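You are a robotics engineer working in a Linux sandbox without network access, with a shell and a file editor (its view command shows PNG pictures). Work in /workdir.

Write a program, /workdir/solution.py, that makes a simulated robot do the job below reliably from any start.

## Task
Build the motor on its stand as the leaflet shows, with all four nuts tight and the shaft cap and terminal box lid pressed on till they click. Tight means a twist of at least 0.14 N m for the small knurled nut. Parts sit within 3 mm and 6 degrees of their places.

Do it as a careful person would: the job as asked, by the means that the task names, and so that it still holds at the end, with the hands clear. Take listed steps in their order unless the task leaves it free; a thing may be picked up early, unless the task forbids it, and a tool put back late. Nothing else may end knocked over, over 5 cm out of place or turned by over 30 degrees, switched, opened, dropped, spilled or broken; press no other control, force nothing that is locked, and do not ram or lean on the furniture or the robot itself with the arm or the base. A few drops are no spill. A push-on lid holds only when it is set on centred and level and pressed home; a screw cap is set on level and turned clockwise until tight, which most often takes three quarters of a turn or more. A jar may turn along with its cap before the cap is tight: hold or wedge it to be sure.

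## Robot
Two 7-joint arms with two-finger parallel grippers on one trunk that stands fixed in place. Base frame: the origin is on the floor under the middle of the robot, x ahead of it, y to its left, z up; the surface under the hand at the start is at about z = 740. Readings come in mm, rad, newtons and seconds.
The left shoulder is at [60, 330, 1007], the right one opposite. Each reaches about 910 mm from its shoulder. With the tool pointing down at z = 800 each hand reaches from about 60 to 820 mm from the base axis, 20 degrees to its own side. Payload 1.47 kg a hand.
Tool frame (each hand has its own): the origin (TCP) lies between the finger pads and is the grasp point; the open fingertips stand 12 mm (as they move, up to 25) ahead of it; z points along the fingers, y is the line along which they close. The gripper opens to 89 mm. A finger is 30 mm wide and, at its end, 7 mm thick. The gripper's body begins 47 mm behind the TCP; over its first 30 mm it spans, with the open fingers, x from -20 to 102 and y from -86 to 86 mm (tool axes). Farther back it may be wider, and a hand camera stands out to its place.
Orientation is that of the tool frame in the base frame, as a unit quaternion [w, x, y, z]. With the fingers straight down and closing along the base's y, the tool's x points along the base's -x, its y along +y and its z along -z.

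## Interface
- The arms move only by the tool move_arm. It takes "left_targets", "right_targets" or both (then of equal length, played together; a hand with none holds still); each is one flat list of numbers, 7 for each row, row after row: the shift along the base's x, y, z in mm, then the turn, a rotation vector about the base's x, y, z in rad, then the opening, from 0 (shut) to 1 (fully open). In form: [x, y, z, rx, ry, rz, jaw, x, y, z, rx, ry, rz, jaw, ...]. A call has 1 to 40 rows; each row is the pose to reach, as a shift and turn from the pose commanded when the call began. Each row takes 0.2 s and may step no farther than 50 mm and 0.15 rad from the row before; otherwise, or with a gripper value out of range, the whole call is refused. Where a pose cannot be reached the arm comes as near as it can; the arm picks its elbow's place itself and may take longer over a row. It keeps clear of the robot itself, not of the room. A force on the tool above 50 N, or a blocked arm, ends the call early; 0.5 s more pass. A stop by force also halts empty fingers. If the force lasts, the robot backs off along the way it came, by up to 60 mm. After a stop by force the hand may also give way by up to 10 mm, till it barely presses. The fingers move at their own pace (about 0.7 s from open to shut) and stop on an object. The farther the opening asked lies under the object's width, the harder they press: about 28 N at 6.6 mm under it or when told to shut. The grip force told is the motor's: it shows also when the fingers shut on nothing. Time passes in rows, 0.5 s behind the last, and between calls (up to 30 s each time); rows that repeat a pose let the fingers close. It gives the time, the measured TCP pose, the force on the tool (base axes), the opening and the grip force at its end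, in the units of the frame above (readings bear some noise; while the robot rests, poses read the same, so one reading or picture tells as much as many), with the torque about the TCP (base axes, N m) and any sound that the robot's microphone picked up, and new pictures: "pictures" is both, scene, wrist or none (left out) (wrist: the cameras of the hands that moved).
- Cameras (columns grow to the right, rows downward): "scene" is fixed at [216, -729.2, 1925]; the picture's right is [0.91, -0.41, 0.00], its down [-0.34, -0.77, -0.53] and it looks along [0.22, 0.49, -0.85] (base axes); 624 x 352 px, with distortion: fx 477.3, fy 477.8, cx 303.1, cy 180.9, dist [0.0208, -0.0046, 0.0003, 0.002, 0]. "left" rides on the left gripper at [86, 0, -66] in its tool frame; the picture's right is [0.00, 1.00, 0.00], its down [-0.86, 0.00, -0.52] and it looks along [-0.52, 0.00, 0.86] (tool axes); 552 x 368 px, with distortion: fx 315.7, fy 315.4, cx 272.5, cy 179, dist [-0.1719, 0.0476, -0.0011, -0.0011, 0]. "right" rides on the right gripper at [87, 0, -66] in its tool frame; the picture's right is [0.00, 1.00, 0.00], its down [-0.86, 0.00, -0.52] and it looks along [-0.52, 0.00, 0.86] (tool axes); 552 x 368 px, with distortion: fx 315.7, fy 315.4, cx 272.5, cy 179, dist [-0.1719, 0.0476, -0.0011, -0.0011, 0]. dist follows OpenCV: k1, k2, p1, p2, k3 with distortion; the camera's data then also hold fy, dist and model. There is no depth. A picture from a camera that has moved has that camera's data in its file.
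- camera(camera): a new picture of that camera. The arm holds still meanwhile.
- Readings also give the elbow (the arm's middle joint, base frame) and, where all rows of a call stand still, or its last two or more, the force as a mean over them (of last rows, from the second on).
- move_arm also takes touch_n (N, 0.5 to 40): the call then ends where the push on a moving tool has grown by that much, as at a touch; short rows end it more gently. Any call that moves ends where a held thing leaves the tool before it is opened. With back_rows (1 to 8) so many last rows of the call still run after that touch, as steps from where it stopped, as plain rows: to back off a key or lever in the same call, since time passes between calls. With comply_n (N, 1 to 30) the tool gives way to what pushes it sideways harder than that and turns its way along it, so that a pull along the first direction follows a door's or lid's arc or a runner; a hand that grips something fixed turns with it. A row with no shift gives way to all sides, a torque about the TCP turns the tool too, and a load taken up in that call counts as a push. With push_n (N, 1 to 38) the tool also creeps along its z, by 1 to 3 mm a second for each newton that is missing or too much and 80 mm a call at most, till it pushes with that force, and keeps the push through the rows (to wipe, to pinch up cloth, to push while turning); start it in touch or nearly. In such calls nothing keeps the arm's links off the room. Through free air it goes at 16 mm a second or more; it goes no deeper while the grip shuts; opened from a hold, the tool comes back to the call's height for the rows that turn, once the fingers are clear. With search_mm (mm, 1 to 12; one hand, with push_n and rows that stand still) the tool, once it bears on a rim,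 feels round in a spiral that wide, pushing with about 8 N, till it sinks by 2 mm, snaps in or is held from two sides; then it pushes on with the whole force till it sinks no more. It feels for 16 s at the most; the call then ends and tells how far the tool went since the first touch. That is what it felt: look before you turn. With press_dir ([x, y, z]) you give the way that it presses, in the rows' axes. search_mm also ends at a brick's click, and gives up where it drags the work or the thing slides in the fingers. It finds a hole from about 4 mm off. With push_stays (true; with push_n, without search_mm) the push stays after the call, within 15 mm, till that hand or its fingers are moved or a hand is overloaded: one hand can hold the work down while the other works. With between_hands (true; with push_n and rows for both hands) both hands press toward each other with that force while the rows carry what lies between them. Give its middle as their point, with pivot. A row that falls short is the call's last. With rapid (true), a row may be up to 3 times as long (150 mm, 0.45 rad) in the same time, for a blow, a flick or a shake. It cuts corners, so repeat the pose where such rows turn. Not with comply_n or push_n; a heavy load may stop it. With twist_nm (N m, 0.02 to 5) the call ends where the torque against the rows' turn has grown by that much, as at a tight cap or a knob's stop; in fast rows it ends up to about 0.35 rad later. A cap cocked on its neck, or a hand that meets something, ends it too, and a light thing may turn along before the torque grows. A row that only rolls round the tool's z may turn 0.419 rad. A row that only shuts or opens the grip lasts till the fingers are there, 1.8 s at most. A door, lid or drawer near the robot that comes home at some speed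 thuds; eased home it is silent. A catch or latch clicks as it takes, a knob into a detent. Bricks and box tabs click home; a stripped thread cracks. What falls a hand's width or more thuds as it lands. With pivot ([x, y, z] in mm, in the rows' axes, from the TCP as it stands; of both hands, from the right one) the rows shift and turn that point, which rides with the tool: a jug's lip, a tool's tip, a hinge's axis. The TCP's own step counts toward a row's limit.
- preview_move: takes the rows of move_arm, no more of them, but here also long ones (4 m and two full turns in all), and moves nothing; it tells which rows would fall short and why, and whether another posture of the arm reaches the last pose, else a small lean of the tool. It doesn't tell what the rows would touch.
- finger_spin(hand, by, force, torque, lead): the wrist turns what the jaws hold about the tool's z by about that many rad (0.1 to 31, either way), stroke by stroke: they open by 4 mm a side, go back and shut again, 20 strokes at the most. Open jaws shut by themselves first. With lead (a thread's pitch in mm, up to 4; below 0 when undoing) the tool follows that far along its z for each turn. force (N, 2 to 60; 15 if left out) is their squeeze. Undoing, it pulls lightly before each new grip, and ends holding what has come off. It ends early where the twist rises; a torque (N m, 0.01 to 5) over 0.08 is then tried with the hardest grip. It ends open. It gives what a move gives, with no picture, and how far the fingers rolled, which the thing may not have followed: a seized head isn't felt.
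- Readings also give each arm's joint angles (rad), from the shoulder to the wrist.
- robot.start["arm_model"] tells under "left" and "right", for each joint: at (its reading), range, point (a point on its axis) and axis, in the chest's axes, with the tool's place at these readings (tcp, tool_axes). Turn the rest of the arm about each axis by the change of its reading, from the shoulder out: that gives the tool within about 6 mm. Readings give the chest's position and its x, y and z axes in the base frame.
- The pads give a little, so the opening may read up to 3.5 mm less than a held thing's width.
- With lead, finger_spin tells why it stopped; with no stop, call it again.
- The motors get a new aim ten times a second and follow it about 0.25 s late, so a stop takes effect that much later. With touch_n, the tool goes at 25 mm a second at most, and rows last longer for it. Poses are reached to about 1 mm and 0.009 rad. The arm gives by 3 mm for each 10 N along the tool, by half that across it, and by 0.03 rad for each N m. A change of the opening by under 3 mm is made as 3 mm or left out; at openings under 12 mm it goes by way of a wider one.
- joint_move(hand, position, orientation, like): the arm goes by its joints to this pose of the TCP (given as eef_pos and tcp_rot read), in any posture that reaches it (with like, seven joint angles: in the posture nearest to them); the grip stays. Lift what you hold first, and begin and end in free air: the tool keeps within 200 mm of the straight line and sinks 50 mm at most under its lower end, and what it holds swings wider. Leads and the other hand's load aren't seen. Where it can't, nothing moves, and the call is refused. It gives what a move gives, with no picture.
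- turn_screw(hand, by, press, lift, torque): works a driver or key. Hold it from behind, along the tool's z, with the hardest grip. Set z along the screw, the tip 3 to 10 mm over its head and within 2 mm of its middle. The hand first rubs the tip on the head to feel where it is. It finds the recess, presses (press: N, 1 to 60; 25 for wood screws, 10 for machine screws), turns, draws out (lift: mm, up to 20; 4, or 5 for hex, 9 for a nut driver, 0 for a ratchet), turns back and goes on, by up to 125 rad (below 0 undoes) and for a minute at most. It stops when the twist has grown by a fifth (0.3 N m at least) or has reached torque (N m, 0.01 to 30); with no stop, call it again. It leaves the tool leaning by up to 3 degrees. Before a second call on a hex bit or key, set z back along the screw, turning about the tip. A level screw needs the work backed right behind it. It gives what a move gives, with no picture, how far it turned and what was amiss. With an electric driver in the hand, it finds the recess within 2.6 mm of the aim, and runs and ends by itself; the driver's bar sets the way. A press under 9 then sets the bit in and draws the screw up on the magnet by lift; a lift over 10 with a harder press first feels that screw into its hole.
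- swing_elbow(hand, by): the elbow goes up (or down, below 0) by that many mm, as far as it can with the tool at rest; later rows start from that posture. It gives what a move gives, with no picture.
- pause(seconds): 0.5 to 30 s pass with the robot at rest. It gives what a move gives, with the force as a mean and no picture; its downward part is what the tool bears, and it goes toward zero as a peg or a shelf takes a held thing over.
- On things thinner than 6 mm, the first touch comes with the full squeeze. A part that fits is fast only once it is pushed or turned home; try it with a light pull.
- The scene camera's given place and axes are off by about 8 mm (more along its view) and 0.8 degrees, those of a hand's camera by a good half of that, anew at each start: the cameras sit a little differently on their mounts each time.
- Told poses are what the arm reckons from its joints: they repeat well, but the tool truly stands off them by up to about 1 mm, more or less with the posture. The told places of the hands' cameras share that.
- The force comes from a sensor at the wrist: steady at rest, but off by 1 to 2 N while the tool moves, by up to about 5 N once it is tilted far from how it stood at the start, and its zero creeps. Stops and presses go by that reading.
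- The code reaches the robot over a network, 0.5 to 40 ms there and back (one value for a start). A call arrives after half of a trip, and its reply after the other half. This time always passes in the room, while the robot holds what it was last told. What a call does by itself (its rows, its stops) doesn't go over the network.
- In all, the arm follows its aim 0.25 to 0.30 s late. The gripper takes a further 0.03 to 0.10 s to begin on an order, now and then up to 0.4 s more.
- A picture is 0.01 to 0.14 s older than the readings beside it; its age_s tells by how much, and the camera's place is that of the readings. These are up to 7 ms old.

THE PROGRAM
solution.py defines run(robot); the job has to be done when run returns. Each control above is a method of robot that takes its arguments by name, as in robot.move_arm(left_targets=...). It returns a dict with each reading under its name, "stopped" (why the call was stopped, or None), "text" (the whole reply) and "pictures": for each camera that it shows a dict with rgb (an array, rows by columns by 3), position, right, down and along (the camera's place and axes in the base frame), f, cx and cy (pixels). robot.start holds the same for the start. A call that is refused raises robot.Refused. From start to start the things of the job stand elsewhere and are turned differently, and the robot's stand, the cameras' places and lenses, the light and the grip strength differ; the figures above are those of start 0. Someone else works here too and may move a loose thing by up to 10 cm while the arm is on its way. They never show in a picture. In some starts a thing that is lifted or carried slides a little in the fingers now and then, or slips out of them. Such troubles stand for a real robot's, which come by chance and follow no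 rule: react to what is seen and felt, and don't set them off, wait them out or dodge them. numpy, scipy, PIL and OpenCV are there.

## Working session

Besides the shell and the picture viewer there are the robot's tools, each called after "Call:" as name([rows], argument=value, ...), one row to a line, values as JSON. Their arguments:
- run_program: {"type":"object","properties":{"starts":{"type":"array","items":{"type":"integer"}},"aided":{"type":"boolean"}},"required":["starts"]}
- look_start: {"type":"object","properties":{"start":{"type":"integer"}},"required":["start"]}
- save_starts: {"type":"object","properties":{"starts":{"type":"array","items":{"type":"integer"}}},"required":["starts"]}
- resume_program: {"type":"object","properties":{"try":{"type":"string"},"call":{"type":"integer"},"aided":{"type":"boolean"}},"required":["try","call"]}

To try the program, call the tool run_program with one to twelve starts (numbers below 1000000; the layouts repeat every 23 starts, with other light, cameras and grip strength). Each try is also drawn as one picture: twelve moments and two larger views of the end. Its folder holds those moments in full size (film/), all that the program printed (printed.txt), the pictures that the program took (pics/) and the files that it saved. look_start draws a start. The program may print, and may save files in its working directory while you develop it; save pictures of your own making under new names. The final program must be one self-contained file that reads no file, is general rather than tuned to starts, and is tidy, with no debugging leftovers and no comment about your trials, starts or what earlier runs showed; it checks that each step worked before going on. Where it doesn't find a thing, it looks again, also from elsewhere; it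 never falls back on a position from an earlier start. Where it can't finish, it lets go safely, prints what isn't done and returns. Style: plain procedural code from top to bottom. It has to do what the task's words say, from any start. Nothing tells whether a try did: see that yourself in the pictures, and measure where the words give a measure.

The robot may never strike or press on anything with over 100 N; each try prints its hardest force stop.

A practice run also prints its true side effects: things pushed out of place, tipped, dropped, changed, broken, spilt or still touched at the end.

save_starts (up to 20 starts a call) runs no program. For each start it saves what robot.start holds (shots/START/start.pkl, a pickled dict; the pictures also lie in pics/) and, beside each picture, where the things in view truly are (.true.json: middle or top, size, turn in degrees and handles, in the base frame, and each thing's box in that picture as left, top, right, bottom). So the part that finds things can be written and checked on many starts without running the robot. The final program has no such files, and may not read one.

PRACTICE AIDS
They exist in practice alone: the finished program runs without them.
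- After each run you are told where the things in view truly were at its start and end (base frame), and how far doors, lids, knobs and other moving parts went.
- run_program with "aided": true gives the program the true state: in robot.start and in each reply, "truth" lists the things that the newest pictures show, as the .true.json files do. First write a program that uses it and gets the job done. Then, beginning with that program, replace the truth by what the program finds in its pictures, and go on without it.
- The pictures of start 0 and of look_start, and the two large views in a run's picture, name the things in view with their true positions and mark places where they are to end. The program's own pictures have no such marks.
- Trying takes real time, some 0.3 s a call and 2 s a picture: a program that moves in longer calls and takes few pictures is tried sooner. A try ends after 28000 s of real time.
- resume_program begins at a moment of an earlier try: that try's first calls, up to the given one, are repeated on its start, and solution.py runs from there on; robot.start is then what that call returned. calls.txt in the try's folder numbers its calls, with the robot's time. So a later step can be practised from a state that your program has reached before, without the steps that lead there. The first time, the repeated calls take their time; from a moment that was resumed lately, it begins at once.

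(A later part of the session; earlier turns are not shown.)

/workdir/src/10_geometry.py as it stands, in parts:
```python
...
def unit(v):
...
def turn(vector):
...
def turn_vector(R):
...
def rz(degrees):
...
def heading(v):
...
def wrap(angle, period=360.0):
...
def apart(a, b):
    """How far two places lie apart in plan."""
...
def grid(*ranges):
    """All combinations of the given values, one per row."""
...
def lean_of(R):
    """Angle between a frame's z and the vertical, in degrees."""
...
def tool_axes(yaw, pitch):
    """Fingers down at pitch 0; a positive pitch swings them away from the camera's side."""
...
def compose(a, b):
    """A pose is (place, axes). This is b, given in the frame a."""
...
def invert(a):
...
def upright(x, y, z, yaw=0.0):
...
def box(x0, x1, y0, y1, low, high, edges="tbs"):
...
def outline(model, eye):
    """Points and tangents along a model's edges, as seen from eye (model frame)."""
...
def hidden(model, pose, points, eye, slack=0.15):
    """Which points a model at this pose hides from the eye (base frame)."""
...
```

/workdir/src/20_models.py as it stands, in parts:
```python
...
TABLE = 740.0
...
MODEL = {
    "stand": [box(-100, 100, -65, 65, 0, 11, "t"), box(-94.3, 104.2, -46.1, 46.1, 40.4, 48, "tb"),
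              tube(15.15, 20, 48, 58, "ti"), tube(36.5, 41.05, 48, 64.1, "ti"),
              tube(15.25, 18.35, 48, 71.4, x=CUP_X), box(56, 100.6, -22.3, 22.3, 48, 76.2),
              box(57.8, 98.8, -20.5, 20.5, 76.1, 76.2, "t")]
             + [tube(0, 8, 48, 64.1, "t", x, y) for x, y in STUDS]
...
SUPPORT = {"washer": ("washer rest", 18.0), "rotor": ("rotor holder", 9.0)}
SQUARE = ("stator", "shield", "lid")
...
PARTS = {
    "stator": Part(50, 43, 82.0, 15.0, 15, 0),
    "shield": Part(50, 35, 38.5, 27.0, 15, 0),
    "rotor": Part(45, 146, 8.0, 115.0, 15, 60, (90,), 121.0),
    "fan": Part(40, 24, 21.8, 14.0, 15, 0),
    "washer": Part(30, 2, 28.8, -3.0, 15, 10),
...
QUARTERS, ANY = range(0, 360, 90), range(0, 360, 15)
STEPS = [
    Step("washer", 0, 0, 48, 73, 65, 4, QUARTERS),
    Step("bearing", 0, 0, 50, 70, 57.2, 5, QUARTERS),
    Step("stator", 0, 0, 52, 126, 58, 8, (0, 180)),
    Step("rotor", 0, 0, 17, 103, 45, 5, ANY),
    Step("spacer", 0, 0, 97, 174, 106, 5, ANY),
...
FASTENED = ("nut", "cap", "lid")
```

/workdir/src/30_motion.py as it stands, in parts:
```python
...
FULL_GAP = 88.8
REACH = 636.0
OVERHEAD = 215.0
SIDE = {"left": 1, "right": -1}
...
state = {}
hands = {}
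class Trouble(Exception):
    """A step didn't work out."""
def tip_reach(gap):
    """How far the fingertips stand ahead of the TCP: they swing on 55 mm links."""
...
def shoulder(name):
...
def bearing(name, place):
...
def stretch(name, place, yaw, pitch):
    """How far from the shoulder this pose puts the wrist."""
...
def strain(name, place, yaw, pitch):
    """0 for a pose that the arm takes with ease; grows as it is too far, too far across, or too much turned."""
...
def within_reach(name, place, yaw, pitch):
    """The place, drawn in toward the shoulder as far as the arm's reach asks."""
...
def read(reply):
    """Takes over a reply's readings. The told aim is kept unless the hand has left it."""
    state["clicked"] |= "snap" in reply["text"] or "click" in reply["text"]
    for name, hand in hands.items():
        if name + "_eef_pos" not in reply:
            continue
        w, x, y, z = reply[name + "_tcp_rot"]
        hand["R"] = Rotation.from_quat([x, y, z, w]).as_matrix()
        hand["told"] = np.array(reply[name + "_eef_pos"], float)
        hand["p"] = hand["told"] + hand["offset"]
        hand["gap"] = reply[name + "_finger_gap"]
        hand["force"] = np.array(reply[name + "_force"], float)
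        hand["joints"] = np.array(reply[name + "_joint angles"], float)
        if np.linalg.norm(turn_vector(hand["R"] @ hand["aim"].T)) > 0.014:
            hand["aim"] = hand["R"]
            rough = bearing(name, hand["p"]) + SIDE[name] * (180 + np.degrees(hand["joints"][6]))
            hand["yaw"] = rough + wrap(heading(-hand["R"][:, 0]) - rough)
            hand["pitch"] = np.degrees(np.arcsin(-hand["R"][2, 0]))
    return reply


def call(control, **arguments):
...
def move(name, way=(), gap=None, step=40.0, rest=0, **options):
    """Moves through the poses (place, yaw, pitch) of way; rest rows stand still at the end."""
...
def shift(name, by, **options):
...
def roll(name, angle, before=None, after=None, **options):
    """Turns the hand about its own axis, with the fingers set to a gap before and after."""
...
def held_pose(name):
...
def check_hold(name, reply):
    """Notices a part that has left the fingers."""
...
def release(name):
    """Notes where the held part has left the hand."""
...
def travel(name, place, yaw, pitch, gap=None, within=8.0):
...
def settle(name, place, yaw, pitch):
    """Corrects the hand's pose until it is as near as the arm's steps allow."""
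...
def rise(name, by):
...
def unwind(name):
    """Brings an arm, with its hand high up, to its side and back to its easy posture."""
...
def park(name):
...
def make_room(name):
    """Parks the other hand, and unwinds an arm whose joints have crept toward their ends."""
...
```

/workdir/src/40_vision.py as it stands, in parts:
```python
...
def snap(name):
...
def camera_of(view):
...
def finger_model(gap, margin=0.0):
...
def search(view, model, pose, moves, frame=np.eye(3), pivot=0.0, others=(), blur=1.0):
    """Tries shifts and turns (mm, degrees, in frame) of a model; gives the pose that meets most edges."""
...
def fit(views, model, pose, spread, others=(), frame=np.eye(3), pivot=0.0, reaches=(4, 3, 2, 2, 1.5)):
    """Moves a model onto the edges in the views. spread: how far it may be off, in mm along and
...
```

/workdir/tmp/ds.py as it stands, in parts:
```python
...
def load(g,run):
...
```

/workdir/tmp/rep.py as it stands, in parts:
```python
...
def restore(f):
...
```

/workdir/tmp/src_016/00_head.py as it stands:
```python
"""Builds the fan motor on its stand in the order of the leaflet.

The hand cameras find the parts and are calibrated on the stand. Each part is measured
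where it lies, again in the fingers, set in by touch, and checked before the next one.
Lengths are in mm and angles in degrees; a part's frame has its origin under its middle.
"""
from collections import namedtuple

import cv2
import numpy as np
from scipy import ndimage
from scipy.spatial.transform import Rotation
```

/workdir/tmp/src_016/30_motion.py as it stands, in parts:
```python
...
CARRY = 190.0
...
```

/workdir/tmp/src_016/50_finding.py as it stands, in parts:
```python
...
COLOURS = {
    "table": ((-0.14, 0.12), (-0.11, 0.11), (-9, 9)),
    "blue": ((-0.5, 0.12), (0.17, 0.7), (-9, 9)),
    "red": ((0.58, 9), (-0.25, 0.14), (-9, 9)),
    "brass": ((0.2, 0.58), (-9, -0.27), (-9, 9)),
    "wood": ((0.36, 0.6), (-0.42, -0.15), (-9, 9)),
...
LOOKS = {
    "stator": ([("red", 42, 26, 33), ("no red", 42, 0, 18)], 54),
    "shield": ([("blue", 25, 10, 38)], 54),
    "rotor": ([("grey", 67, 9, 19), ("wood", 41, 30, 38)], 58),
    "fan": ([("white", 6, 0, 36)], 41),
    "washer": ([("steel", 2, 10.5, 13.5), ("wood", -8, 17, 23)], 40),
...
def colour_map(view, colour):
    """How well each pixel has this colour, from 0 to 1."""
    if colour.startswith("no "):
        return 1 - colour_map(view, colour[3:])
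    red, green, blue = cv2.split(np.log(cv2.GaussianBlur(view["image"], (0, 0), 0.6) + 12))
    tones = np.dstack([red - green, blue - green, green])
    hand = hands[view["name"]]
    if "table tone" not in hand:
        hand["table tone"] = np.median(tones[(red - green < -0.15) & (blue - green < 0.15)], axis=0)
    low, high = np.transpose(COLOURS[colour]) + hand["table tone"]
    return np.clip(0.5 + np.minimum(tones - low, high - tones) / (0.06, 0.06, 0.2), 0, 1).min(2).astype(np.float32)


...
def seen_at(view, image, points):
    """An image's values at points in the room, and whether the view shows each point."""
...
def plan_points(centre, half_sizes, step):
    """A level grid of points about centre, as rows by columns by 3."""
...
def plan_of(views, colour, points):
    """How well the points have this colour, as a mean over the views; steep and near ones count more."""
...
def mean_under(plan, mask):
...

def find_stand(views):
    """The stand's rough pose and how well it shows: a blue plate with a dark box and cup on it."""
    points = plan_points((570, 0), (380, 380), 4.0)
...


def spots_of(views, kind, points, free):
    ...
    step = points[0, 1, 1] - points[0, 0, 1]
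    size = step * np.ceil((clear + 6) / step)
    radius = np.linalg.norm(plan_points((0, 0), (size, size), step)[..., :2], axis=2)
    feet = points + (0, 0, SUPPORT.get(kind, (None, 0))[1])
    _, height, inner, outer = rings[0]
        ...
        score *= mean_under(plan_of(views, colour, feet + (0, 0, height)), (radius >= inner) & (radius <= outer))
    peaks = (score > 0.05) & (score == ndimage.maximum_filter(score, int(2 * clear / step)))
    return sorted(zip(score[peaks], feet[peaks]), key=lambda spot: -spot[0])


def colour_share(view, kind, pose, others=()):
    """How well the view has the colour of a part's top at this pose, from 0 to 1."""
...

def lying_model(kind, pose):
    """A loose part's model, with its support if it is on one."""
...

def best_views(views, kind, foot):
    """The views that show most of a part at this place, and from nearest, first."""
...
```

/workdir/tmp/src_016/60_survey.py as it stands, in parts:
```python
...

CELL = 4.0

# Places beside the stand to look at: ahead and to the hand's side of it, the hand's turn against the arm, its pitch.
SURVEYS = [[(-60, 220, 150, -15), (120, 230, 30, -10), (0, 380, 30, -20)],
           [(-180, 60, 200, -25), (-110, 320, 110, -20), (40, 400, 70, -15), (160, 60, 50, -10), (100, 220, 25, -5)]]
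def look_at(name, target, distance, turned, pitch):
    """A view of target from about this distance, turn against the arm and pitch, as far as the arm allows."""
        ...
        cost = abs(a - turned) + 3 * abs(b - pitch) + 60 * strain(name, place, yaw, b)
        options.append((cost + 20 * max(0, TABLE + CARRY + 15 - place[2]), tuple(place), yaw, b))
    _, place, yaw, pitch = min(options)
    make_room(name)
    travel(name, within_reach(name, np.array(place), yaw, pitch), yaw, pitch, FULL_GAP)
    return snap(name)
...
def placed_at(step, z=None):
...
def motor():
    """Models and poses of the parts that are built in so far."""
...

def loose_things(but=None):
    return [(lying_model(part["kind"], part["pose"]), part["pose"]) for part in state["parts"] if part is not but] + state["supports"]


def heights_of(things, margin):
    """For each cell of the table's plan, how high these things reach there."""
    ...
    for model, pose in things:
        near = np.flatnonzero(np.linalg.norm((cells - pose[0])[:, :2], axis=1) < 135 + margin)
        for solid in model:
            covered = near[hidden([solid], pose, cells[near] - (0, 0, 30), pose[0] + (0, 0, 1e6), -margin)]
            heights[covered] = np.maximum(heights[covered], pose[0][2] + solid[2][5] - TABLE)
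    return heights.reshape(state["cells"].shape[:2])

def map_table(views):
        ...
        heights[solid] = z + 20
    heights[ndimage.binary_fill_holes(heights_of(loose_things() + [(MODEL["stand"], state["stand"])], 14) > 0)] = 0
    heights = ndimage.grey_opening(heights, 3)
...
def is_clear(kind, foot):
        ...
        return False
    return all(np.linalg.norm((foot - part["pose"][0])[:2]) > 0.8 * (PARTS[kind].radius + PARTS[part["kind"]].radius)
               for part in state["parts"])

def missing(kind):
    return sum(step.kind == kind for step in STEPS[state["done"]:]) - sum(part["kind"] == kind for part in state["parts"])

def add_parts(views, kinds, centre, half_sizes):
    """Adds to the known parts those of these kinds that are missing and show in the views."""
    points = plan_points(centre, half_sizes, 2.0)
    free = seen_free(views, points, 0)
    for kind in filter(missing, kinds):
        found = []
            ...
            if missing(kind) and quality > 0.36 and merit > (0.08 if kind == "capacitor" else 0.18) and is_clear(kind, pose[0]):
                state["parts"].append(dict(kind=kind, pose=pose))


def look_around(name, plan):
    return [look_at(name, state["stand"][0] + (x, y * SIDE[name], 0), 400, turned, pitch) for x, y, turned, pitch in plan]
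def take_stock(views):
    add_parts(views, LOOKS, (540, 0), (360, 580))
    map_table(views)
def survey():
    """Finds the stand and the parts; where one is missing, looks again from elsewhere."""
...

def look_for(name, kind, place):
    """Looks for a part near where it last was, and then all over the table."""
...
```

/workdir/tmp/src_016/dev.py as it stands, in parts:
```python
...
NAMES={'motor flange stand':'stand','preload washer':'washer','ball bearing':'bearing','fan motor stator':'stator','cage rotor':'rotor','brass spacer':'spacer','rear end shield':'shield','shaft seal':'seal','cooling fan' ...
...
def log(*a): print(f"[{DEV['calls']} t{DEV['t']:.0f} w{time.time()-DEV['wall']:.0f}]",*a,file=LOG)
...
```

```bash
cd /workdir; python3 - <<'E'
f='src/50_finding.py'
s=open(f).read();i=s.index('def colour_share')
s=s[:i]+'''def tilt_of(pose):
    """0 for a part on its foot, 90 on its side, 180 on its head."""
    return 90 * round(lean_of(pose[1]) / 90)


def middle_of(kind, pose):
    return pose[0] + pose[1][:, 2] * PARTS[kind].height / 2


def half_height(kind, tilt):
    return max(size[3] for _, _, size in MODEL[kind]) if tilt == 90 else PARTS[kind].height / 2


def spot_under(kind, pose):
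    """The point of the surface under a part's middle."""
    return middle_of(kind, pose) - (0, 0, half_height(kind, tilt_of(pose)))


def resting(kind, spot, tilt, yaw):
    """The pose of a part that rests on spot; on its side, its top points along yaw."""
    axes = rz(yaw) @ turn([0, np.radians(tilt), 0])
    return spot + (0, 0, half_height(kind, tilt)) - axes[:, 2] * PARTS[kind].height / 2, axes


def on_support(kind, pose):
    return kind in SUPPORT and abs(pose[0][2] - TABLE - SUPPORT[kind][1]) < 0.5


def with_all_edges(model):
    return [(shape, "tbijs", size) for shape, _, size in model]


def loose_model(kind, pose):
    """A loose part's model, with its support if it is on one."""
    if on_support(kind, pose):
        return MODEL[kind] + MODEL[SUPPORT[kind][0]]
    return with_all_edges(MODEL[kind]) if tilt_of(pose) else MODEL[kind]


def colour_share(view, kind, pose):
    """How well the view has the colour of a part's top at this pose, from 0 to 1."""
    colour, height, inner, outer = LOOKS[kind][0][0]
    angles = np.linspace(0, 2 * np.pi, 48)
    ring = np.c_[np.cos(angles), np.sin(angles), 0 * angles] * (0.3 * inner + 0.7 * outer)
    ring[:, 2] = height - 3 * bool(tilt_of(pose))
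    value, shown = seen_at(view, colour_map(view, colour), ring @ pose[1].T + pose[0])
    return (value * shown).sum() / max(shown.sum(), 10)


def slide_to_fit(view, model, pose, within, turns, pivot):
    """Fits a model that may be shifted on its level by up to within mm, and if it turns, by 15 degrees."""
    scale = view["lens"][0] / np.linalg.norm(camera_of(view)[0] - pose[0])
    for size, angle in ((within, 15), (within / 5, 3)):
        steps, yaws = np.linspace(-size, size, 15), np.linspace(-angle, angle, 7) if turns else [0]
        moves = grid(steps, steps, [0], [0], [0], yaws)
        pose = search(view, model, pose, moves, pivot=pivot, blur=max(0.7, scale * size / 14))
    return fit([view], model, pose, (2, 2, 0, 0, 0, 2 * turns), pivot=pivot, reaches=(3, 2, 1.5))


def locate(view, kind, pose, within, any_yaw=False):
    """Fits a loose part up to within mm from pose. Gives its pose and how well it fits, from 0 to 1."""
    on_rest = kind == "washer" and on_support(kind, pose)
    period = 90 if kind in SQUARE else 180 if on_rest else 0
    turns, pivot = bool(period) or tilt_of(pose) == 90, PARTS[kind].height / 2
    results = []
    for yaw in range(0, period if period and any_yaw else 1, 30):
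        found, share = slide_to_fit(view, loose_model(kind, pose), (pose[0], rz(yaw) @ pose[1]), within, turns, pivot)
        if on_rest:
            found = slide_to_fit(view, MODEL[kind], found, 7, False, pivot)[0]
        results.append((found, share * (0.3 + 0.7 * colour_share(view, kind, found))))
    return max(results, key=lambda result: result[1])


def identify(view, kind, spot, within, expected=None):
    """Fits a part near spot in each way that it can rest; the expected pose has a head start."""
    poses = [resting(kind, spot, tilt, yaw) for tilt in (0, *PARTS[kind].tilts)
             for yaw in range(0, 360 if tilt == 90 else 1, 30)]
    best = max((locate(view, kind, pose, within, True) for pose in poses), key=lambda result: result[1])
    if expected:
        usual = locate(view, kind, expected, within)
        if usual[1] > best[1] - 0.06:
            return usual
    return best


'''+s[s.index('def best_views'):]
s=s.replace('''    red, green, blue = cv2.split(np.log(cv2.GaussianBlur(view["image"], (0, 0), 0.6) + 12))
    tones = np.dstack([red - green, blue - green, green])
    hand = hands[view["name"]]
    if "table tone" not in hand:
        hand["table tone"] = np.median(tones[(red - green < -0.15) & (blue - green < 0.15)], axis=0)
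    low, high = np.transpose(COLOURS[colour]) + hand["table tone"]
    return np.clip(0.5 + np.minimum(tones - low, high - tones) / (0.06, 0.06, 0.2), 0, 1).min(2).astype(np.float32)
''','''    if colour not in view:
        red, green, blue = cv2.split(np.log(cv2.GaussianBlur(view["image"], (0, 0), 0.6) + 12))
        tones = np.dstack([red - green, blue - green, green])
        hand = hands[view["name"]]
        if "table tone" not in hand:
            hand["table tone"] = np.median(tones[(red - green < -0.15) & (blue - green < 0.15)], axis=0)
        low, high = np.transpose(COLOURS[colour]) + hand["table tone"]
        inside = np.minimum(tones - low, high - tones) / (0.06, 0.06, 0.2)
        view[colour] = np.clip(0.5 + inside.min(2), 0, 1).astype(np.float32)
    return view[colour]
''')
s=s.replace('''    size = step * np.ceil((clear + 6) / step)
    radius = np.linalg.norm(plan_points((0, 0), (size, size), step)[..., :2], axis=2)
''','''    radius = radii(clear + 6, step)
''').replace('''def find_stand(views):''','''def radii(size, step):
    """A square of cells, each with its distance from the middle."""
    return apart(plan_points((0, 0), [step * np.ceil(size / step)] * 2, step), 0)


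def peaks_of(score, points, least, cells):
    """(score, point) for each best place within so many cells, the best first."""
    peaks = (score > least) & (score == ndimage.maximum_filter(score, int(cells)))
    return sorted(zip(score[peaks], points[peaks]), key=lambda peak: -peak[0])


def find_stand(views):''').replace('''    peaks = (score > 0.05) & (score == ndimage.maximum_filter(score, int(2 * clear / step)))
    return sorted(zip(score[peaks], feet[peaks]), key=lambda spot: -spot[0])
''','''    return peaks_of(score, feet, 0.05, 2 * clear / step)
''')
open(f,'w').write(s)

f='src/60_survey.py'
s=open(f).read()
s=s.replace('max(0, TABLE + CARRY + 15 - place[2])','max(0, TABLE + OVERHEAD - 10 - place[2])').replace('yaw, pitch), yaw, pitch, FULL_GAP)','yaw, pitch), yaw, pitch, FULL_GAP, np.inf)')
s=s.replace('''def loose_things(but=None):
    return [(lying_model(part["kind"], part["pose"]), part["pose"]) for part in state["parts"] if part is not but] + state["supports"]
''','''def built_things():
    return motor() + [(MODEL["stand"], state["stand"])]


def loose_things(but=None):
    """Models and poses of the loose parts and the empty supports, but for one part with its own support."""
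    things = [(loose_model(part["kind"], part["pose"]), part["pose"]) for part in state["parts"] if part is not but]
    return things + [thing for thing in state["supports"] if not but or np.linalg.norm(thing[1][0] - but["pose"][0]) > 8]


def cells_at(plan, points):
    """The values of a plan of the table under these points."""
    index = np.clip(np.rint((points - state["cells"][0, 0])[..., :2] / CELL).astype(int), 0, np.subtract(plan.shape, 1))
    return plan[index[..., 0], index[..., 1]]
''')
s=s.replace('''        near = np.flatnonzero(np.linalg.norm((cells - pose[0])[:, :2], axis=1) < 135 + margin)
        for solid in model:
            covered = near[hidden([solid], pose, cells[near] - (0, 0, 30), pose[0] + (0, 0, 1e6), -margin)]
            heights[covered] = np.maximum(heights[covered], pose[0][2] + solid[2][5] - TABLE)
''','''        near = np.flatnonzero(apart(cells, pose[0]) < 150 + margin)
        for solid in model:
            covered = near[hidden([solid], pose, cells[near] - (0, 0, 30), pose[0] + (0, 0, 1e6), -margin)]
            top = (outline(with_all_edges([solid]), (1e3, 0, 0))[0] @ pose[1][2]).max() + pose[0][2]
            heights[covered] = np.maximum(heights[covered], top - TABLE)
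''').replace('heights_of(loose_things() + [(MODEL["stand"], state["stand"])], 14)','heights_of(loose_things() + built_things(), 14)')
s=s.replace('''np.linalg.norm((foot - part["pose"][0])[:2]) > 0.8''','''apart(foot, part["pose"][0]) > 0.8''')
s=s.replace('''def missing(kind):''','''def note_part(kind, pose):
    state["parts"].append(dict(kind=kind, pose=pose, missed=[]))


def forget_part(part):
    state["parts"] = [other for other in state["parts"] if other is not part]


def missing(kind):''').replace('state["parts"].append(dict(kind=kind, pose=pose))\n\n\ndef look_around','note_part(kind, pose)\n\n\ndef look_around')
s=s.replace('''    add_parts(views, LOOKS, (540, 0), (360, 580))''','''    add_parts(views, *WHOLE_TABLE)''').replace('def add_parts(views, kinds, centre, half_sizes):\n    """Adds to the known parts those of these kinds that are missing and show in the views."""','def add_parts(views, centre, half_sizes):\n    """Adds to the known parts those that are missing and stand upright in the views."""').replace('for kind in filter(missing, kinds):','for kind in filter(missing, LOOKS):')
s=s.replace('CELL = 4.0\n','CELL = 4.0\nWHOLE_TABLE = (540, 0), (360, 580)\n')
i=s.index('def look_for')
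s=s[:i]+'''def stray_spots(views, kind, centre, half_sizes):
    """Spots, on the table or on what stands there, with a part's colour that no known part explains."""
    points = plan_points(centre, half_sizes, 2.0)
    floor = ndimage.median_filter(heights_of(built_things() + state["supports"], 0), 3)
    points[..., 2] += cells_at(floor, points)
    size = min(half_height(kind, 90), PARTS[kind].radius)
    colour = plan_of(views, LOOKS[kind][0][0][0], points + (0, 0, min(size * 1.3, PARTS[kind].height)))
    score = mean_under(colour, radii(size, 2.0) <= size) * np.where(points[..., 2] > TABLE, 0.6, 1.0)
    score *= np.where(cells_at(state["bare"], points), 1.0, 0.4) / (1 + apart(points, (*centre[:2], 0)) / 600)
    known = [(loose_model(part["kind"], part["pose"]), part["pose"]) for part in state["parts"]]
    known += [thing for thing in motor() if thing[0] is MODEL[kind]]
    score[cells_at(heights_of(known, 4), points) > 0] = 0
    return [spot for _, spot in peaks_of(score, points, 0.08, 2 * size)]


def has_moved(views, part):
    """Whether views show a part's place, and none of them the part."""
    top = part["pose"][0] + part["pose"][1][:, 2] * LOOKS[part["kind"]][0][0][1]
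    views = [view for view in views if seen_at(view, view["image"], top[None])[1][0] > 0.9]
    return bool(views) and all(colour_share(view, part["kind"], part["pose"]) < 0.6 for view in views)


def review(views, kind, centre, half_sizes):
    """Finds anew the parts that have moved, and looks closely at whatever may be a fallen part of this kind."""
    moved = [part for part in state["parts"] if apart(part["pose"][0], (*centre[:2], 0)) < 150 and has_moved(views, part)]
    for part in moved:
        forget_part(part)
    add_parts(views, centre, half_sizes)
    for spot in stray_spots(views, kind, centre, half_sizes)[:4]:
        if missing(kind):
            name = min(hands, key=lambda name: apart(spot, shoulder(name)))
            pose, quality = identify(look_at(name, spot, 240, 40, -5), kind, spot, 14 + 40 * (kind == "rotor"))
            if quality > 0.4:
                note_part(kind, pose)
    for part in moved:
        if missing(part["kind"]):
            state["parts"].append(part)


def look_near(kind, place):
    name, target = min(hands, key=lambda name: apart(place, shoulder(name))), np.r_[place[:2], TABLE]
    views = [look_at(name, target, 380, turned, pitch) for turned, pitch in ((40, -15), (170, -10))]
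    review(views, kind, target, (190, 190))


def look_everywhere(kind):
    review([view for name in hands for plan in SURVEYS for view in look_around(name, plan)], kind, *WHOLE_TABLE)


'''
open(f,'w').write(s)
f='src/00_head.py'
s=open(f).read().replace('from collections import namedtuple\n','from collections import namedtuple\nfrom functools import lru_cache\n');open(f,'w').write(s)
E
cat > src/70_planning.py <<'E'
# ---------------------------------------------------------------- choosing a hand and its pose

RELAY_COST = 60.0
# The hand slants this far each way with its fingertips on the table: a quarter turn in all.
LEANED_BACK, LEANED_OVER = 30, -60


@lru_cache(maxsize=None)
def hand_points(gap):
    """Points in layers through the fingers, the gripper's body with its camera, and the wrist."""
    side = gap / 2 + 42
    solids = finger_model(gap) + [box(-24, 24, -side, side, 0, -47), box(20, 104, -48, 48, 0, -47)]
    solids += [box(88, 112, -30, 30, 0, -75)]
    solids += [box(-x, x, -y, y, 0, z) for z in (-80, -120, -170, -220) for x, y in ((46, 24), (24, 56))]
    return np.vstack([grid(*[np.linspace(a, b, int((b - a) / 12) + 2) for a, b in (size[0:2], size[2:4])], size[5:])
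                      for _, _, size in solids])


def obstacles(things):
    """Two maps of the heights to stay above: with a narrow berth, and with a wide one."""
    heights = np.maximum(state["others"], heights_of(things, 2))
    return [ndimage.maximum_filter(heights + extra * (heights > 0), size) for size, extra in ((3, 4), (9, 12))]


def crowding(points, maps):
    """How deep points lie in the obstacles."""
    heights = np.maximum(points[:, 2] - TABLE, 0)
    narrow, wide = (np.clip(cells_at(plan, points) - heights, 0, 20).sum() for plan in maps)
    return 12 * np.sqrt(narrow) + np.sqrt(wide)


def carrying_heights(name, poses):
    """How high the TCP has to be, at each pose of a way, for the hand and its part to pass over everything."""
    hand = hands[name]
    rim = outline(with_all_edges(MODEL[hand["kind"]]), (1e3, 0, 0))[0]
    points = np.vstack([hand_points(round(hand["gap"])), rim @ hand["held"][1].T + hand["held"][0]])
    plan = np.maximum(obstacles(loose_things() + built_things())[1], 26) + TABLE + 8
    heights = []
    for pose in poses:
        turned = points @ tool_axes(*pose[3:]).T
        heights.append((cells_at(plan, turned + pose[:3]) - turned[:, 2]).max())
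    heights[0], heights[-1] = max(heights[0], poses[0][2]), max(heights[-1], poses[-1][2])
    return heights


def tool_place(tips, yaw, pitch, gap):
    """Where the TCP is when the fingertips are at this place."""
    return tips - tip_reach(gap) * tool_axes(yaw, pitch)[:, 2]


def awkward(name, tips, yaw, pitch, gap, lift, maps):
    """How bad it is to go down to this pose from lift above it."""
    place = tool_place(tips, yaw, pitch, gap)
    points = hand_points(gap) @ tool_axes(yaw, pitch).T + place
    wrist = place - 247 * tool_axes(yaw, pitch)[:, 2]
    cramped = max(0, 230 - apart(wrist, shoulder(name))) + max(0, 240 - wrist[0]) if abs(pitch) > 20 else 0
    return 8 * strain(name, place + (0, 0, lift), yaw, pitch) + crowding(points, maps) + cramped


def turning(name, place, yaw):
    """A small cost for turning the wrist from where it is."""
    hand = hands[name]
    return abs(yaw - bearing(name, place) - hand["yaw"] + bearing(name, hand["p"])) / 30


def way_in(name, step, pitch, maps):
    """How awkward it is for this hand to set the step's part in, and its best yaw for that."""
    part = PARTS[step.kind]
    low = step.seat + 6 * (step.kind == "nut")
    tips = placed_at(step, low + part.tips)[0]
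    yaws = [wrist_yaw(name, tips, heading(state["stand"][1][:, 0]) + yaw) for yaw in step.yaws]
    yaws = yaws or [bearing(name, tips) + 184 * SIDE[name] + STROKE / 2]
    return min((awkward(name, tips, yaw, pitch, part.width + 7, step.hover - low, maps) + turning(name, tips, yaw), yaw)
               for yaw in yaws)


def open_gap(kind):
    return min(PARTS[kind].width + 10, FULL_GAP)


def grip_tips(kind, pose, yaw, pitch):
    """Where the fingertips go to take a loose part. Slanted, they hold it nearer to their lower corner."""
    size, axes = PARTS[kind], tool_axes(yaw, pitch)
    tips = pose[0] + (pose[1][:, 2] * size.waist + 5 * axes[:, 2] if tilt_of(pose) else (0, 0, size.tips))
    if on_support(kind, pose):
        return tips
    slope = abs(axes[2, 0])
    lowest = spot_under(kind, pose)[2] + 15 * slope + (-1.5 if kind == "washer" else 0.8)
    if slope > 0.05:
        tips = tips + axes[:, 0] * np.sign(axes[2, 0]) * np.clip((lowest - tips[2]) / slope, 0, 9)
    return np.r_[tips[:2], max(tips[2], lowest)]


def grips_for(kind, pose):
    """The yaws and pitches that suit a part, each with the cost of its slant. A fallen part is taken
    so slanted that a quarter turn of the hand rights it, or else straight, to be laid elsewhere first."""
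    if tilt_of(pose) == 180:
        return [(yaw, pitch, 100 * (pitch == 0)) for yaw in ANY for pitch in (LEANED_OVER, LEANED_BACK, 0)]
    if tilt_of(pose) == 90:
        top = heading(pose[1][:, 2])
        grips = [(top, LEANED_OVER, 0), (top + 180, LEANED_BACK, 30)]
        return grips if kind == "rotor" else grips + [(top, 0, 100), (top + 180, 0, 100)]
    yaws = QUARTERS if kind in SQUARE else ANY
    if kind == "washer" and on_support(kind, pose):
        yaws = 80, 90, 100, 260, 270, 280
    return [(heading(pose[1][:, 0]) + yaw, pitch, 1.5 * abs(pitch)) for yaw in yaws for pitch in range(-20, 21, 5)]


def grasp_cost(name, kind, pose, yaw, pitch, maps):
    tips = grip_tips(kind, pose, yaw, pitch)
    distance = np.linalg.norm(tips - shoulder(name))
    return awkward(name, tips, yaw, pitch, open_gap(kind), 55, maps) + turning(name, tips, yaw) + distance / 50


def plan_grasp(part, step):
    """The hand, yaw and pitch to take a part with, and whether that hand can set it in so."""
    kind, pose = part["kind"], part["pose"]
    at_stand, at_part = obstacles(loose_things(part)), obstacles(loose_things(part) + built_things())
    relay = {"rotor": np.inf, "washer": 5 * RELAY_COST}.get(kind, RELAY_COST)
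    options = []
    for name in hands:
        setting = {}
        for yaw, pitch, slant in grips_for(kind, pose):
            level = pitch + 90 * np.sign(-pitch) if tilt_of(pose) else pitch
            if level not in setting:
                fits = abs(level) <= PARTS[kind].pitch and (kind == "rotor" or not tilt_of(pose))
                setting[level] = way_in(name, step, level, at_stand)[0] if fits else np.inf
            yaw = wrist_yaw(name, pose[0], yaw)
            missed = sum(abs(wrap(yaw - other, 180)) < 25 for other in part["missed"])
            cost = grasp_cost(name, kind, pose, yaw, pitch, at_part) + slant + 40 * missed + min(setting[level], relay)
            options.append((cost, name, yaw, pitch, setting[level] <= relay))
    return min(options)[1:]


def free_spots(name, step, maps):
    """(cost, spot) for spots on the table that this hand reaches, and the hand that is to set the part in."""
    at_stand = obstacles(loose_things())
    setter = min(hands, key=lambda other: way_in(other, step, 0, at_stand)[0] - 20 * (other == name))
    cells = state["cells"]
    room = ndimage.distance_transform_edt((maps[0] == 0) & state["bare"]) * CELL - PARTS[step.kind].radius
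    cost = 400 / np.clip(room, 0.1, 70) + apart(cells, hands[name]["p"]) / 150
    for other in (name, setter):
        cost += np.maximum(abs(apart(cells, shoulder(other)) - 490) - 170, 0)
        cost += np.maximum(-SIDE[other] * cells[..., 1] - 220, 0)
    return [(-score, spot) for score, spot in peaks_of(-cost, cells, -np.inf, 15)[:6]]


def plan_set_down(name, step, pitch):
    """The pose in which to put the held part aside, so that it can be taken again, and the hand's yaw for that."""
    kind, held = step.kind, hands[name]["held"]
    maps = obstacles(loose_things() + built_things())
    if kind == "rotor":
        spots = [(0, pose[0]) for model, pose in state["supports"] if model is MODEL["rotor holder"]][-1:]
    else:
        spots = free_spots(name, step, maps)
    options = []
    for cost, spot in spots:
        for yaw in (wrist_yaw(name, spot, yaw) for yaw in ANY):
            axes = tool_axes(yaw, pitch)
            tilt = tilt_of((spot, axes @ held[1]))
            pose = resting(kind, spot, tilt, heading((axes @ held[1])[:, 2 if tilt == 90 else 0]))
            tips = pose[0] - axes @ held[0] + tip_reach(PARTS[kind].width) * axes[:, 2]
            total = cost + awkward(name, tips, yaw, pitch, open_gap(kind), 55, maps) + turning(name, spot, yaw)
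            if tilt == 90:
                total += min(grasp_cost(name, kind, pose, wrist_yaw(name, spot, a), b, maps) + slant
                             for a, b, slant in grips_for(kind, pose)[:2])
            options.append((total, yaw, pose))
    _, yaw, pose = min(options, key=lambda option: option[0])
    return pose, yaw


E
cat > src/80_handling.py <<'E'
# ---------------------------------------------------------------- taking the parts

def approach(step):
    """Brings a hand over the step's part, and looks until the part lies where the hand expects it."""
    kind = step.kind
    for _ in range(7):
        if not any(part["kind"] == kind for part in state["parts"]):
            look_everywhere(kind)
        parts = [part for part in state["parts"] if part["kind"] == kind]
        if not parts:
            break
        part = min(parts, key=lambda part: apart(part["pose"][0], state["stand"][0]) + 200 * len(part["missed"]))
        if not parts[-1]["missed"] and parts[-1].get("put aside"):
            part = parts[-1]
        name, yaw, pitch, direct = plan_grasp(part, step)
        make_room(name)
        gap, spot = open_gap(kind) if kind == "stator" else 60, spot_under(kind, part["pose"])
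        above = np.r_[grip_tips(kind, part["pose"], yaw, pitch)[:2], spot[2] + height_of(part) + 32 + abs(pitch) / 4]
        travel(name, within_reach(name, tool_place(above, yaw, pitch, gap), yaw, pitch), yaw, pitch, gap)
        pose, quality = identify(snap(name), kind, spot, 12, part["pose"])
        if quality < 0.25:
            forget_part(part)
            look_near(kind, spot)
            continue
        off, turned = np.linalg.norm(pose[0] - part["pose"][0]), np.degrees(turn_vector(pose[1] @ part["pose"][1].T))
        part["pose"] = pose
        if off < 5 and np.linalg.norm(turned) < 8:
            return part, name, yaw + turned[2], pitch, direct
    raise Trouble("the %s wasn't found" % kind)


def height_of(part):
    return 2 * half_height(part["kind"], tilt_of(part["pose"]))


def grasp(name, part, yaw, pitch):
    """Goes down round a loose part by touch, grips it and lifts it."""
    hand, kind, pose = hands[name], part["kind"], part["pose"]
    size, spot = PARTS[kind], spot_under(kind, pose)
    tips = grip_tips(kind, pose, yaw, pitch)
    place = tool_place(tips, yaw, pitch, size.width)
    move(name, gap=open_gap(kind))
    settle(name, place + (0, 0, spot[2] + height_of(part) + 10 + abs(pitch) / 4 - tips[2]), yaw, pitch)
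    if not move(name, [(place, yaw, pitch)], touch_n=6)["stopped"] and hand["p"][2] > place[2] + 1:
        move(name, [(place, yaw, pitch)], touch_n=6)
    part["missed"].append(yaw)
    if hand["p"][2] > place[2] + 3:
        rise(name, 40)
        look_near(kind, spot)
        raise Trouble("the fingers met something beside the %s" % kind)
    move(name, gap=size.width - size.squeeze, rest=2)
    if not -4 < hand["gap"] - size.width < 2.2:
        raise Trouble("the fingers didn't get hold of the %s" % kind)
    place, axes = compose(invert((hand["p"], hand["R"])), pose)
    hand.update(held=(place * (1, 0, 1), axes), kind=kind)
    forget_part(part)
    if on_support(kind, pose):
        state["supports"].append((MODEL[SUPPORT[kind][0]], pose))
    rise(name, 55 if kind == "rotor" else 25)


def level_pitch(name):
    """The pitch at which the held part is upright."""
    up = hands[name]["held"][1][:, 2]
    return np.degrees(np.arctan2(-up[0], -up[2]))


def place_for(name, foot, yaw, pitch):
    """Where the TCP is when the held part's foot is at this place."""
    return foot - tool_axes(yaw, pitch) @ hands[name]["held"][0]


def foot_height(name):
    return held_pose(name)[0][2] - TABLE


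def lower(name, z, push):
    """Lowers the held part till its foot is at z or meets something. Gives the height that it got to."""
    check_hold(name, shift(name, (0, 0, z - foot_height(name)), touch_n=push, step=4))
    return foot_height(name)


def open_fingers(name):
    move(name, gap=hands[name]["gap"] + 8, rest=2)


def set_down(name, step):
    """Puts the held part aside, to be taken again: upright if the hand can slant so far, else on its side."""
    level = level_pitch(name)
    pitches = [level + turned for turned in (0, -90, 90, -180, 180)]
    pitch = next(pitch for pitch in pitches if LEANED_OVER - 3 < pitch < LEANED_BACK + 3)
    pose, yaw = plan_set_down(name, step, pitch)
    above, z = 55 if step.kind == "rotor" else 30, pose[0][2] - TABLE
    travel(name, place_for(name, pose[0] + (0, 0, above), yaw, pitch), yaw, pitch)
    settle(name, place_for(name, pose[0] + (0, 0, above - 4), yaw, pitch), yaw, pitch)
    if lower(name, z - 12, 4) > z + 24:
        raise Trouble("the %s can't be put down" % step.kind)
    open_fingers(name)
    hands[name]["held"] = None
    note_part(step.kind, pose)
    state["parts"][-1]["put aside"] = True
    rise(name, above + 10)


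# ---------------------------------------------------------------- setting the parts in

def measure_hold(name, view):
    """Finds the part in the fingers anew: where it was gripped, or else slid down and swung round."""
    hand = hands[name]
    kind, level = hand["kind"], rz(hand["yaw"])
    model, pivot, square, long = MODEL[kind], PARTS[kind].tips + 3, kind in SQUARE, kind == "rotor"
    expected = compose(view["tool"], hand["held"])
    pose, share = fit([view], model, expected, (0.1 if long else 0.7, 0.3, 0.1, 0, 0, square), (), level, pivot)
    swings = np.arange(-45, 46) if long else np.arange(-24, 25, 12)
    slid = search(view, model, expected, grid([0], [0], np.arange(-15, 5, 0.5), [0], swings, [0]), level, pivot)
    slid, slid_share = fit([view], model, slid, (0.2, 0.3, 1, 0, 0.5, square), (), level, pivot)
    if slid_share > share + 0.2 - 0.06 * apart(pose[0], expected[0]):
        pose = slid
    hand["held"] = compose(invert(view["tool"]), pose)
    if not long and lean_of(expected[1].T @ pose[1]) > 6:
        raise Trouble("the %s has swung round in the fingers" % kind)


def follow_stand(view, others):
    """Fits the stand's pose anew, for this hand and posture. Gives the share of its edges that were found."""
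    steps = np.arange(-4, 4.1)
    crept = search(view, MODEL["stand"], state["stand"], grid(steps, steps, [0], [0], [0], steps / 2), others=others)
    (stand, share), (crept, crept_share) = (fit([view], MODEL["stand"], pose, (1, 1, 0, 0, 0, 0.5), others)
                                            for pose in (state["stand"], crept))
    state["stand"] = crept if crept_share > share + 0.08 else stand
    return max(share, crept_share)


def line_up(name, step):
    """Brings the held part over its place, looks at both, and lines them up."""
    hand = hands[name]
    for _ in range(3):
        pitch = level_pitch(name)
        yaw = way_in(name, step, pitch, obstacles(loose_things()))[1]
        travel(name, place_for(name, placed_at(step, step.hover + 3)[0], yaw, pitch), yaw, pitch)
        view = snap(name)
        measure_hold(name, view)
        follow_stand(view, motor() + [(MODEL[step.kind], held_pose(name))])
        if abs(level_pitch(name) - pitch) < 6:
            break
    if step.kind in SQUARE:
        yaw = hand["yaw"] + wrap(heading(state["stand"][1][:, 0]) - heading(held_pose(name)[1][:, 0]), 90)
    if step.kind == "rotor":
        pitch = level_pitch(name)
    settle(name, place_for(name, placed_at(step, step.hover - 4)[0], yaw, pitch), yaw, pitch)


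def feel_in(name, step, sidestep):
    """Lowers the held part by touch. Where it meets a rim, tries again sidestep mm to each side."""
    hand = hands[name]
    middle = hand["p"]
    for angle in range(0, 420 if sidestep else 1, 60):
        if angle:
            rise(name, 5)
            aside = np.r_[middle[:2], hand["p"][2]] + rz(angle) @ (sidestep, 0, 0)
            settle(name, aside, hand["yaw"], hand["pitch"])
        if lower(name, step.seat - 4, step.push) < step.caught or state["fast"]:
            return True
    return False


def press_home(name, step):
    """Pushes a part that is in the rest of its way. False if it ought to click and doesn't."""
    if step.kind not in FASTENED:
        if foot_height(name) > step.seat + 2:
            lower(name, step.seat - 6, 2 * step.push)
        return True
    for push in (12, 20, 28):
        if not state["fast"]:
            lower(name, step.seat - 10, push)
    return state["fast"]


def start_thread(name, step):
    """Gives the nut its first turn under a light push. True if it then holds against a pull."""
    check_hold(name, roll(name, -STROKE, push_n=4))
    start = foot_height(name)
    check_hold(name, shift(name, (0, 0, 8), touch_n=6, step=1))
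    return foot_height(name) < min(start + 2.5, step.caught + 1.5)


def screw_down(name, step):
    """Runs the nut down its stud stroke by stroke, and tightens it."""
    hand, width = hands[name], PARTS["nut"].width
    for stroke in range(11):
        roll(name, STROKE, before=width + 8.5)
        if stroke == 0:
            settle(name, tool_place(placed_at(step, 123.5)[0], 0, 0, width), hand["yaw"], 0)
        if roll(name, -STROKE, before=width - 3.6, twist_nm=0.08)["stopped"]:
            break
    for torque in (0.22, 0.22, 0.18):
        if "torque" in (call("finger_spin", hand=name, by=6.0, lead=1.0, torque=torque)["stopped"] or ""):
            state["fast"] = True
            break
    hand["jaw"] = hand["gap"] / FULL_GAP


def set_in(name, step):
    """Lowers the held part into its place, makes it fast and lets go of it."""
    for sidestep in (0, 0, 1.6, 3.0):
        line_up(name, step)
        if feel_in(name, step, sidestep) and (start_thread if step.kind == "nut" else press_home)(name, step):
            release(name)
            if step.kind == "nut":
                screw_down(name, step)
            open_fingers(name)
            return
        rise(name, step.hover - foot_height(name))
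    raise Trouble("the %s doesn't go in" % step.kind)


def find_in_place(name, step):
    """Looks at the step's place from above. Gives the part's pose there, if any, and whether that is its seat."""
    hand, part, model = hands[name], PARTS[step.kind], MODEL[step.kind]
    tips = placed_at(step, max(step.hover + part.tips, step.seat + part.height + 25))[0]
    travel(name, within_reach(name, tool_place(tips, hand["yaw"], hand["pitch"], hand["gap"]), hand["yaw"], hand["pitch"]),
           hand["yaw"], hand["pitch"])
    view, goal, others, square = snap(name), placed_at(step), built_things(), step.kind in SQUARE
    follow_stand(view, motor() + [(model, goal)])
    goal = placed_at(step)
    share = fit([view], model, goal, (0.5, 0.5, 0.3, 0, 0, 2 * square), others)[1]
    aside = np.arange(-6, 7, 1.5) if step.hover < 100 else [0]
    pose = search(view, model, goal, grid(aside, aside, np.arange(2, step.hover - step.seat, 0.7), [0], [0], [0]),
                  others=others)
    pose, high_share = fit([view], model, pose, (0.3, 0.3, 2, 3, 3, 2 * square), others)
    if high_share > max(share + 0.15, 0.6 if step.kind == "washer" else 0.4) and pose[0][2] > goal[0][2] + 3:
        return pose, False
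    return (goal, True) if share > 0.25 or step.kind == "washer" else (None, False)


def draw_stand_near():
    """Where the far studs are out of reach, slides the stand a little toward an arm, by its box or its cup."""
    stand = state["stand"]
    places = [placed_at(step, step.hover + PARTS[step.kind].tips + 28)[0] for step in STEPS if not PARTS[step.kind].pitch]
    beyond = max(min(stretch(name, place, 0, 0) for name in hands) for place in places) - REACH
    if beyond < 3:
        return
    name = min(hands, key=lambda name: apart(stand[0], shoulder(name)))
    maps = obstacles(loose_things())
    base = grid(np.linspace(-100, 100, 41), np.linspace(-65, 65, 27), [0]) @ stand[1].T + stand[0]
    inward = unit((shoulder(name) - stand[0]) * (1, 1, 0))
    ways = [length * rz(angle) @ inward for length, angle in grid(range(6, 41, 2), range(-30, 31, 10))]
    way = min(ways, key=lambda way: 10 * abs(beyond + 8 - way @ inward) + crowding(base + way, [maps[0], 0 * maps[0]]))
    handle = min(STEPS[-2:], key=lambda step: apart(placed_at(step)[0], shoulder(name)))
    yaw = wrist_yaw(name, stand[0], heading(stand[0] - placed_at(handle)[0]))
    make_room(name)
    travel(name, tool_place(placed_at(handle, 100)[0], yaw, 0, 40), yaw, 0, 56)
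    follow_stand(snap(name), ())
    settle(name, tool_place(placed_at(handle, 84)[0], yaw, 0, 40), yaw, 0)
    if not shift(name, (0, 0, -25), touch_n=8)["stopped"]:
        move(name, gap=25, rest=2)
        start = hands[name]["p"]
        shift(name, way, touch_n=35, step=4)
        state["stand"] = state["stand"][0] + (hands[name]["p"] - start) * (1, 1, 0), state["stand"][1]
        move(name, gap=56, rest=2)
    rise(name, 45)
    for _ in range(2):
        follow_stand(snap(name), ())


E
cat > src/90_job.py <<'E'
# ---------------------------------------------------------------- the job

def free_hands(step):
    """After something went wrong: puts a held part aside, and draws empty fingers up and out."""
    for name, hand in hands.items():
        if hand["held"]:
            set_down(name, step)
        elif hand["p"][2] < TABLE + OVERHEAD - 20:
            open_fingers(name)
            rise(name, 50)


def follow_up(step):
    """Sees to a part that has left a hand, on purpose or not. True if it sits fast in its place."""
    name, place = state["released"]
    pose, seated = find_in_place(name, step) if apart(place, placed_at(step)[0]) < 10 else (None, False)
    if seated and (state["fast"] or step.kind not in FASTENED):
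        return True
    state["fast"] = False
    if pose and step.kind == "nut":
        yaw = way_in(name, step, 0, obstacles(loose_things()))[1] - STROKE
        travel(name, tool_place(placed_at(step, 145)[0], yaw, 0, 30), yaw, 0, 30)
        screw_down(name, step)
        open_fingers(name)
        return False
    state["released"] = None
    if pose:
        note_part(step.kind, (pose[0], rz(heading(pose[1][:, 0]))))
    else:
        look_near(step.kind, place)
    return False


def bring(step):
    """Takes the step's part to its place, or else to where it can be taken better."""
    part, name, yaw, pitch, direct = approach(step)
    grasp(name, part, yaw, pitch)
    if direct:
        set_in(name, step)
    else:
        set_down(name, step)


def do_step(step):
    state.update(released=None, fast=False)
    troubles, pending = [], False
    for _ in range(24):
        try:
            if pending:
                free_hands(step)
            pending = False
            if not state["released"]:
                bring(step)
            elif follow_up(step):
                return
        except Trouble as trouble:
            troubles.append(trouble)
            pending = True
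            if len(troubles) > 8 or str(troubles).count("wasn't found") > 1:
                raise
    raise Trouble("the %s didn't get into its place" % step.kind)


def begin(robot):
    state.clear()
    state.update(robot=robot, done=0, parts=[], supports=[], fast=False)
    for name in ("right", "left"):
        hands[name] = dict(offset=np.zeros(3), aim=tool_axes(0, 0), yaw=0.0, pitch=0.0, jaw=1.0, held=None,
                           mount=upright(0, 0, 0))
    read(robot.start)
    for name in hands:
        unwind(name)
    survey()
    draw_stand_near()


def run(robot):
    try:
        begin(robot)
        for step in STEPS[state["done"]:]:
            do_step(step)
            state["done"] += 1
    except (Trouble, robot.Refused) as trouble:
        print("Not done: %s (%s)." % (", ".join(step.kind for step in STEPS[state["done"]:]), trouble))
        with suppress(Trouble, robot.Refused):
            free_hands(STEPS[state["done"]])
    for name in hands:
        with suppress(Trouble, robot.Refused):
            park(name)
E
sed -i 's/^from functools import lru_cache/from contextlib import suppress\nfrom functools import lru_cache/' src/00_head.py
sed -i 's/^OVERHEAD = 215.0/OVERHEAD = 215.0\nSTROKE = 296.0/' src/30_motion.py
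sed -i 's/state\["clicked"\] |=/state["fast"] |=/' src/30_motion.py
cd tmp; cat > t5.py <<'E'
from rep import *
import re
NM={v:k for k,v in NAMES.items()}
for d in sorted(glob.glob('/workdir/runs/016_start*')):
    row=[]
    for f in sorted(glob.glob(d+'/dbg/*.pkl')):
        dd=pickle.load(open(f,'rb'))
        if not dd['who'].startswith('line_up'): continue
        if dd['hand']['kind']=='rotor' and sum('rotor' in r for r in row)>2: continue
        v,dd=restore(f);n=v['name'];h=hands[n];k=h['kind'];e=compose(v['tool'],h['held']);h['p'],h['R']=v['tool'];tag=''
        try: measure_hold(n,v)
        except Trouble: tag='SWUNG'
        p=compose(v['tool'],h['held']);T=[t for t in dd['truth'] if NAMES.get(t['name'])==k]
        t=min(T,key=lambda t:np.linalg.norm(t['centre']-middle_of(k,p))) if T else None
        dz=p[0][2]-e[0][2];tz=t['foot_top_z'][0]-e[0][2] if t else 0;dx=((p[0]-e[0])@rz(h['yaw']))[0]
        row.append(f"{k}:{dx:.1f}"+(f"[{f[-7:-4]} dz {dz:.1f} true {tz:.1f} lean {lean_of(p[1]):.1f}/{t['tilt']} {tag}]" if abs(dz)>1 or abs(tz)>2 or lean_of(p[1])>1.5 else ''))
    print(d[-2:],*row)
E
python3 t5.py
```

```text
35
36 washer:0.4 bearing:0.7 stator:0.4 rotor:0.1 spacer:0.7 bearing:1.1 shield:0.4 shield:0.6[251 dz -1.8 true -4.5 lean 0.8/1 ] shield:0.2 nut:-0.1 nut:0.6 nut:0.6 nut:0.6
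37 washer:1.1 bearing:0.7 stator:0.3 rotor:0.9[097 dz -5.5 true -5.8 lean 0.5/0 ] rotor:-20.8[102 dz 1.5 true -8.1 lean 10.0/5 ] rotor:7.5[107 dz -2.1 true -3.3 lean 3.9/5 ]
38
39 washer:0.8 bearing:0.8 stator:0.1 rotor:-0.0 rotor:0.0[094 dz 0.0 true 8.4 lean 0.1/3 ] rotor:0.0[100 dz 0.0 true 8.6 lean 0.1/2 ]
40 washer:-0.0[047 dz 1.3 true -0.1 lean 0.2/1 ] bearing:0.6 stator:-0.2[098 dz -4.2 true -5.5 lean 0.3/0 ] stator:0.8 rotor:0.0 spacer:0.5 bearing:0.9 shield:-0.5 nut:0.3
41 washer:0.6 bearing:0.6 stator:-0.1 rotor:-0.1 spacer:0.3 bearing:0.2 shield:0.0 nut:0.4 nut:0.2 nut:0.0[268 dz 1.6 true 1.5 lean 0.9/0 ] nut:0.0[276 dz -13.9 true -14.1 lean 0.4/0 ] nut:0.0[290 dz 1.8 true 1.8 lean 0.3/0 ] nut:0.2[298 dz 0.0 true 11.6 lean 0.0/0 ] nut:0.0[311 dz 1.9 true 1.6 lean 0.2/0 ] nut:0.0[319 dz -14.5 true -14.3 lean 0.7/0 ] nut:0.9 nut:0.0[341 dz -14.6 true -14.2 lean 0.6/0 ]
42 washer:0.3 bearing:1.0 stator:0.2 rotor:2.2[139 dz -5.0 true -5.8 lean 1.0/1 ]
43 washer:1.6 bearing:0.4 stator:0.1 rotor:-0.0 spacer:0.2 spacer:0.3 bearing:0.1 shield:-0.1
44
45 washer:0.9 bearing:0.6 stator:0.1 rotor:0.0 rotor:0.1 rotor:0.1 spacer:0.0[195 dz 1.6 true 0.7 lean 0.2/179 ] bearing:0.3 shield:-0.0 nut:0.2 nut:0.0[319 dz 2.2 true 1.9 lean 0.8/0 ] nut:0.0[332 dz 2.3 true 2.1 lean 0.5/0 ] nut:0.0[345 dz 2.6 true 2.0 lean 0.6/0 ] nut:0.0[361 dz 2.7 true 2.2 lean 0.7/0 ]
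49
```

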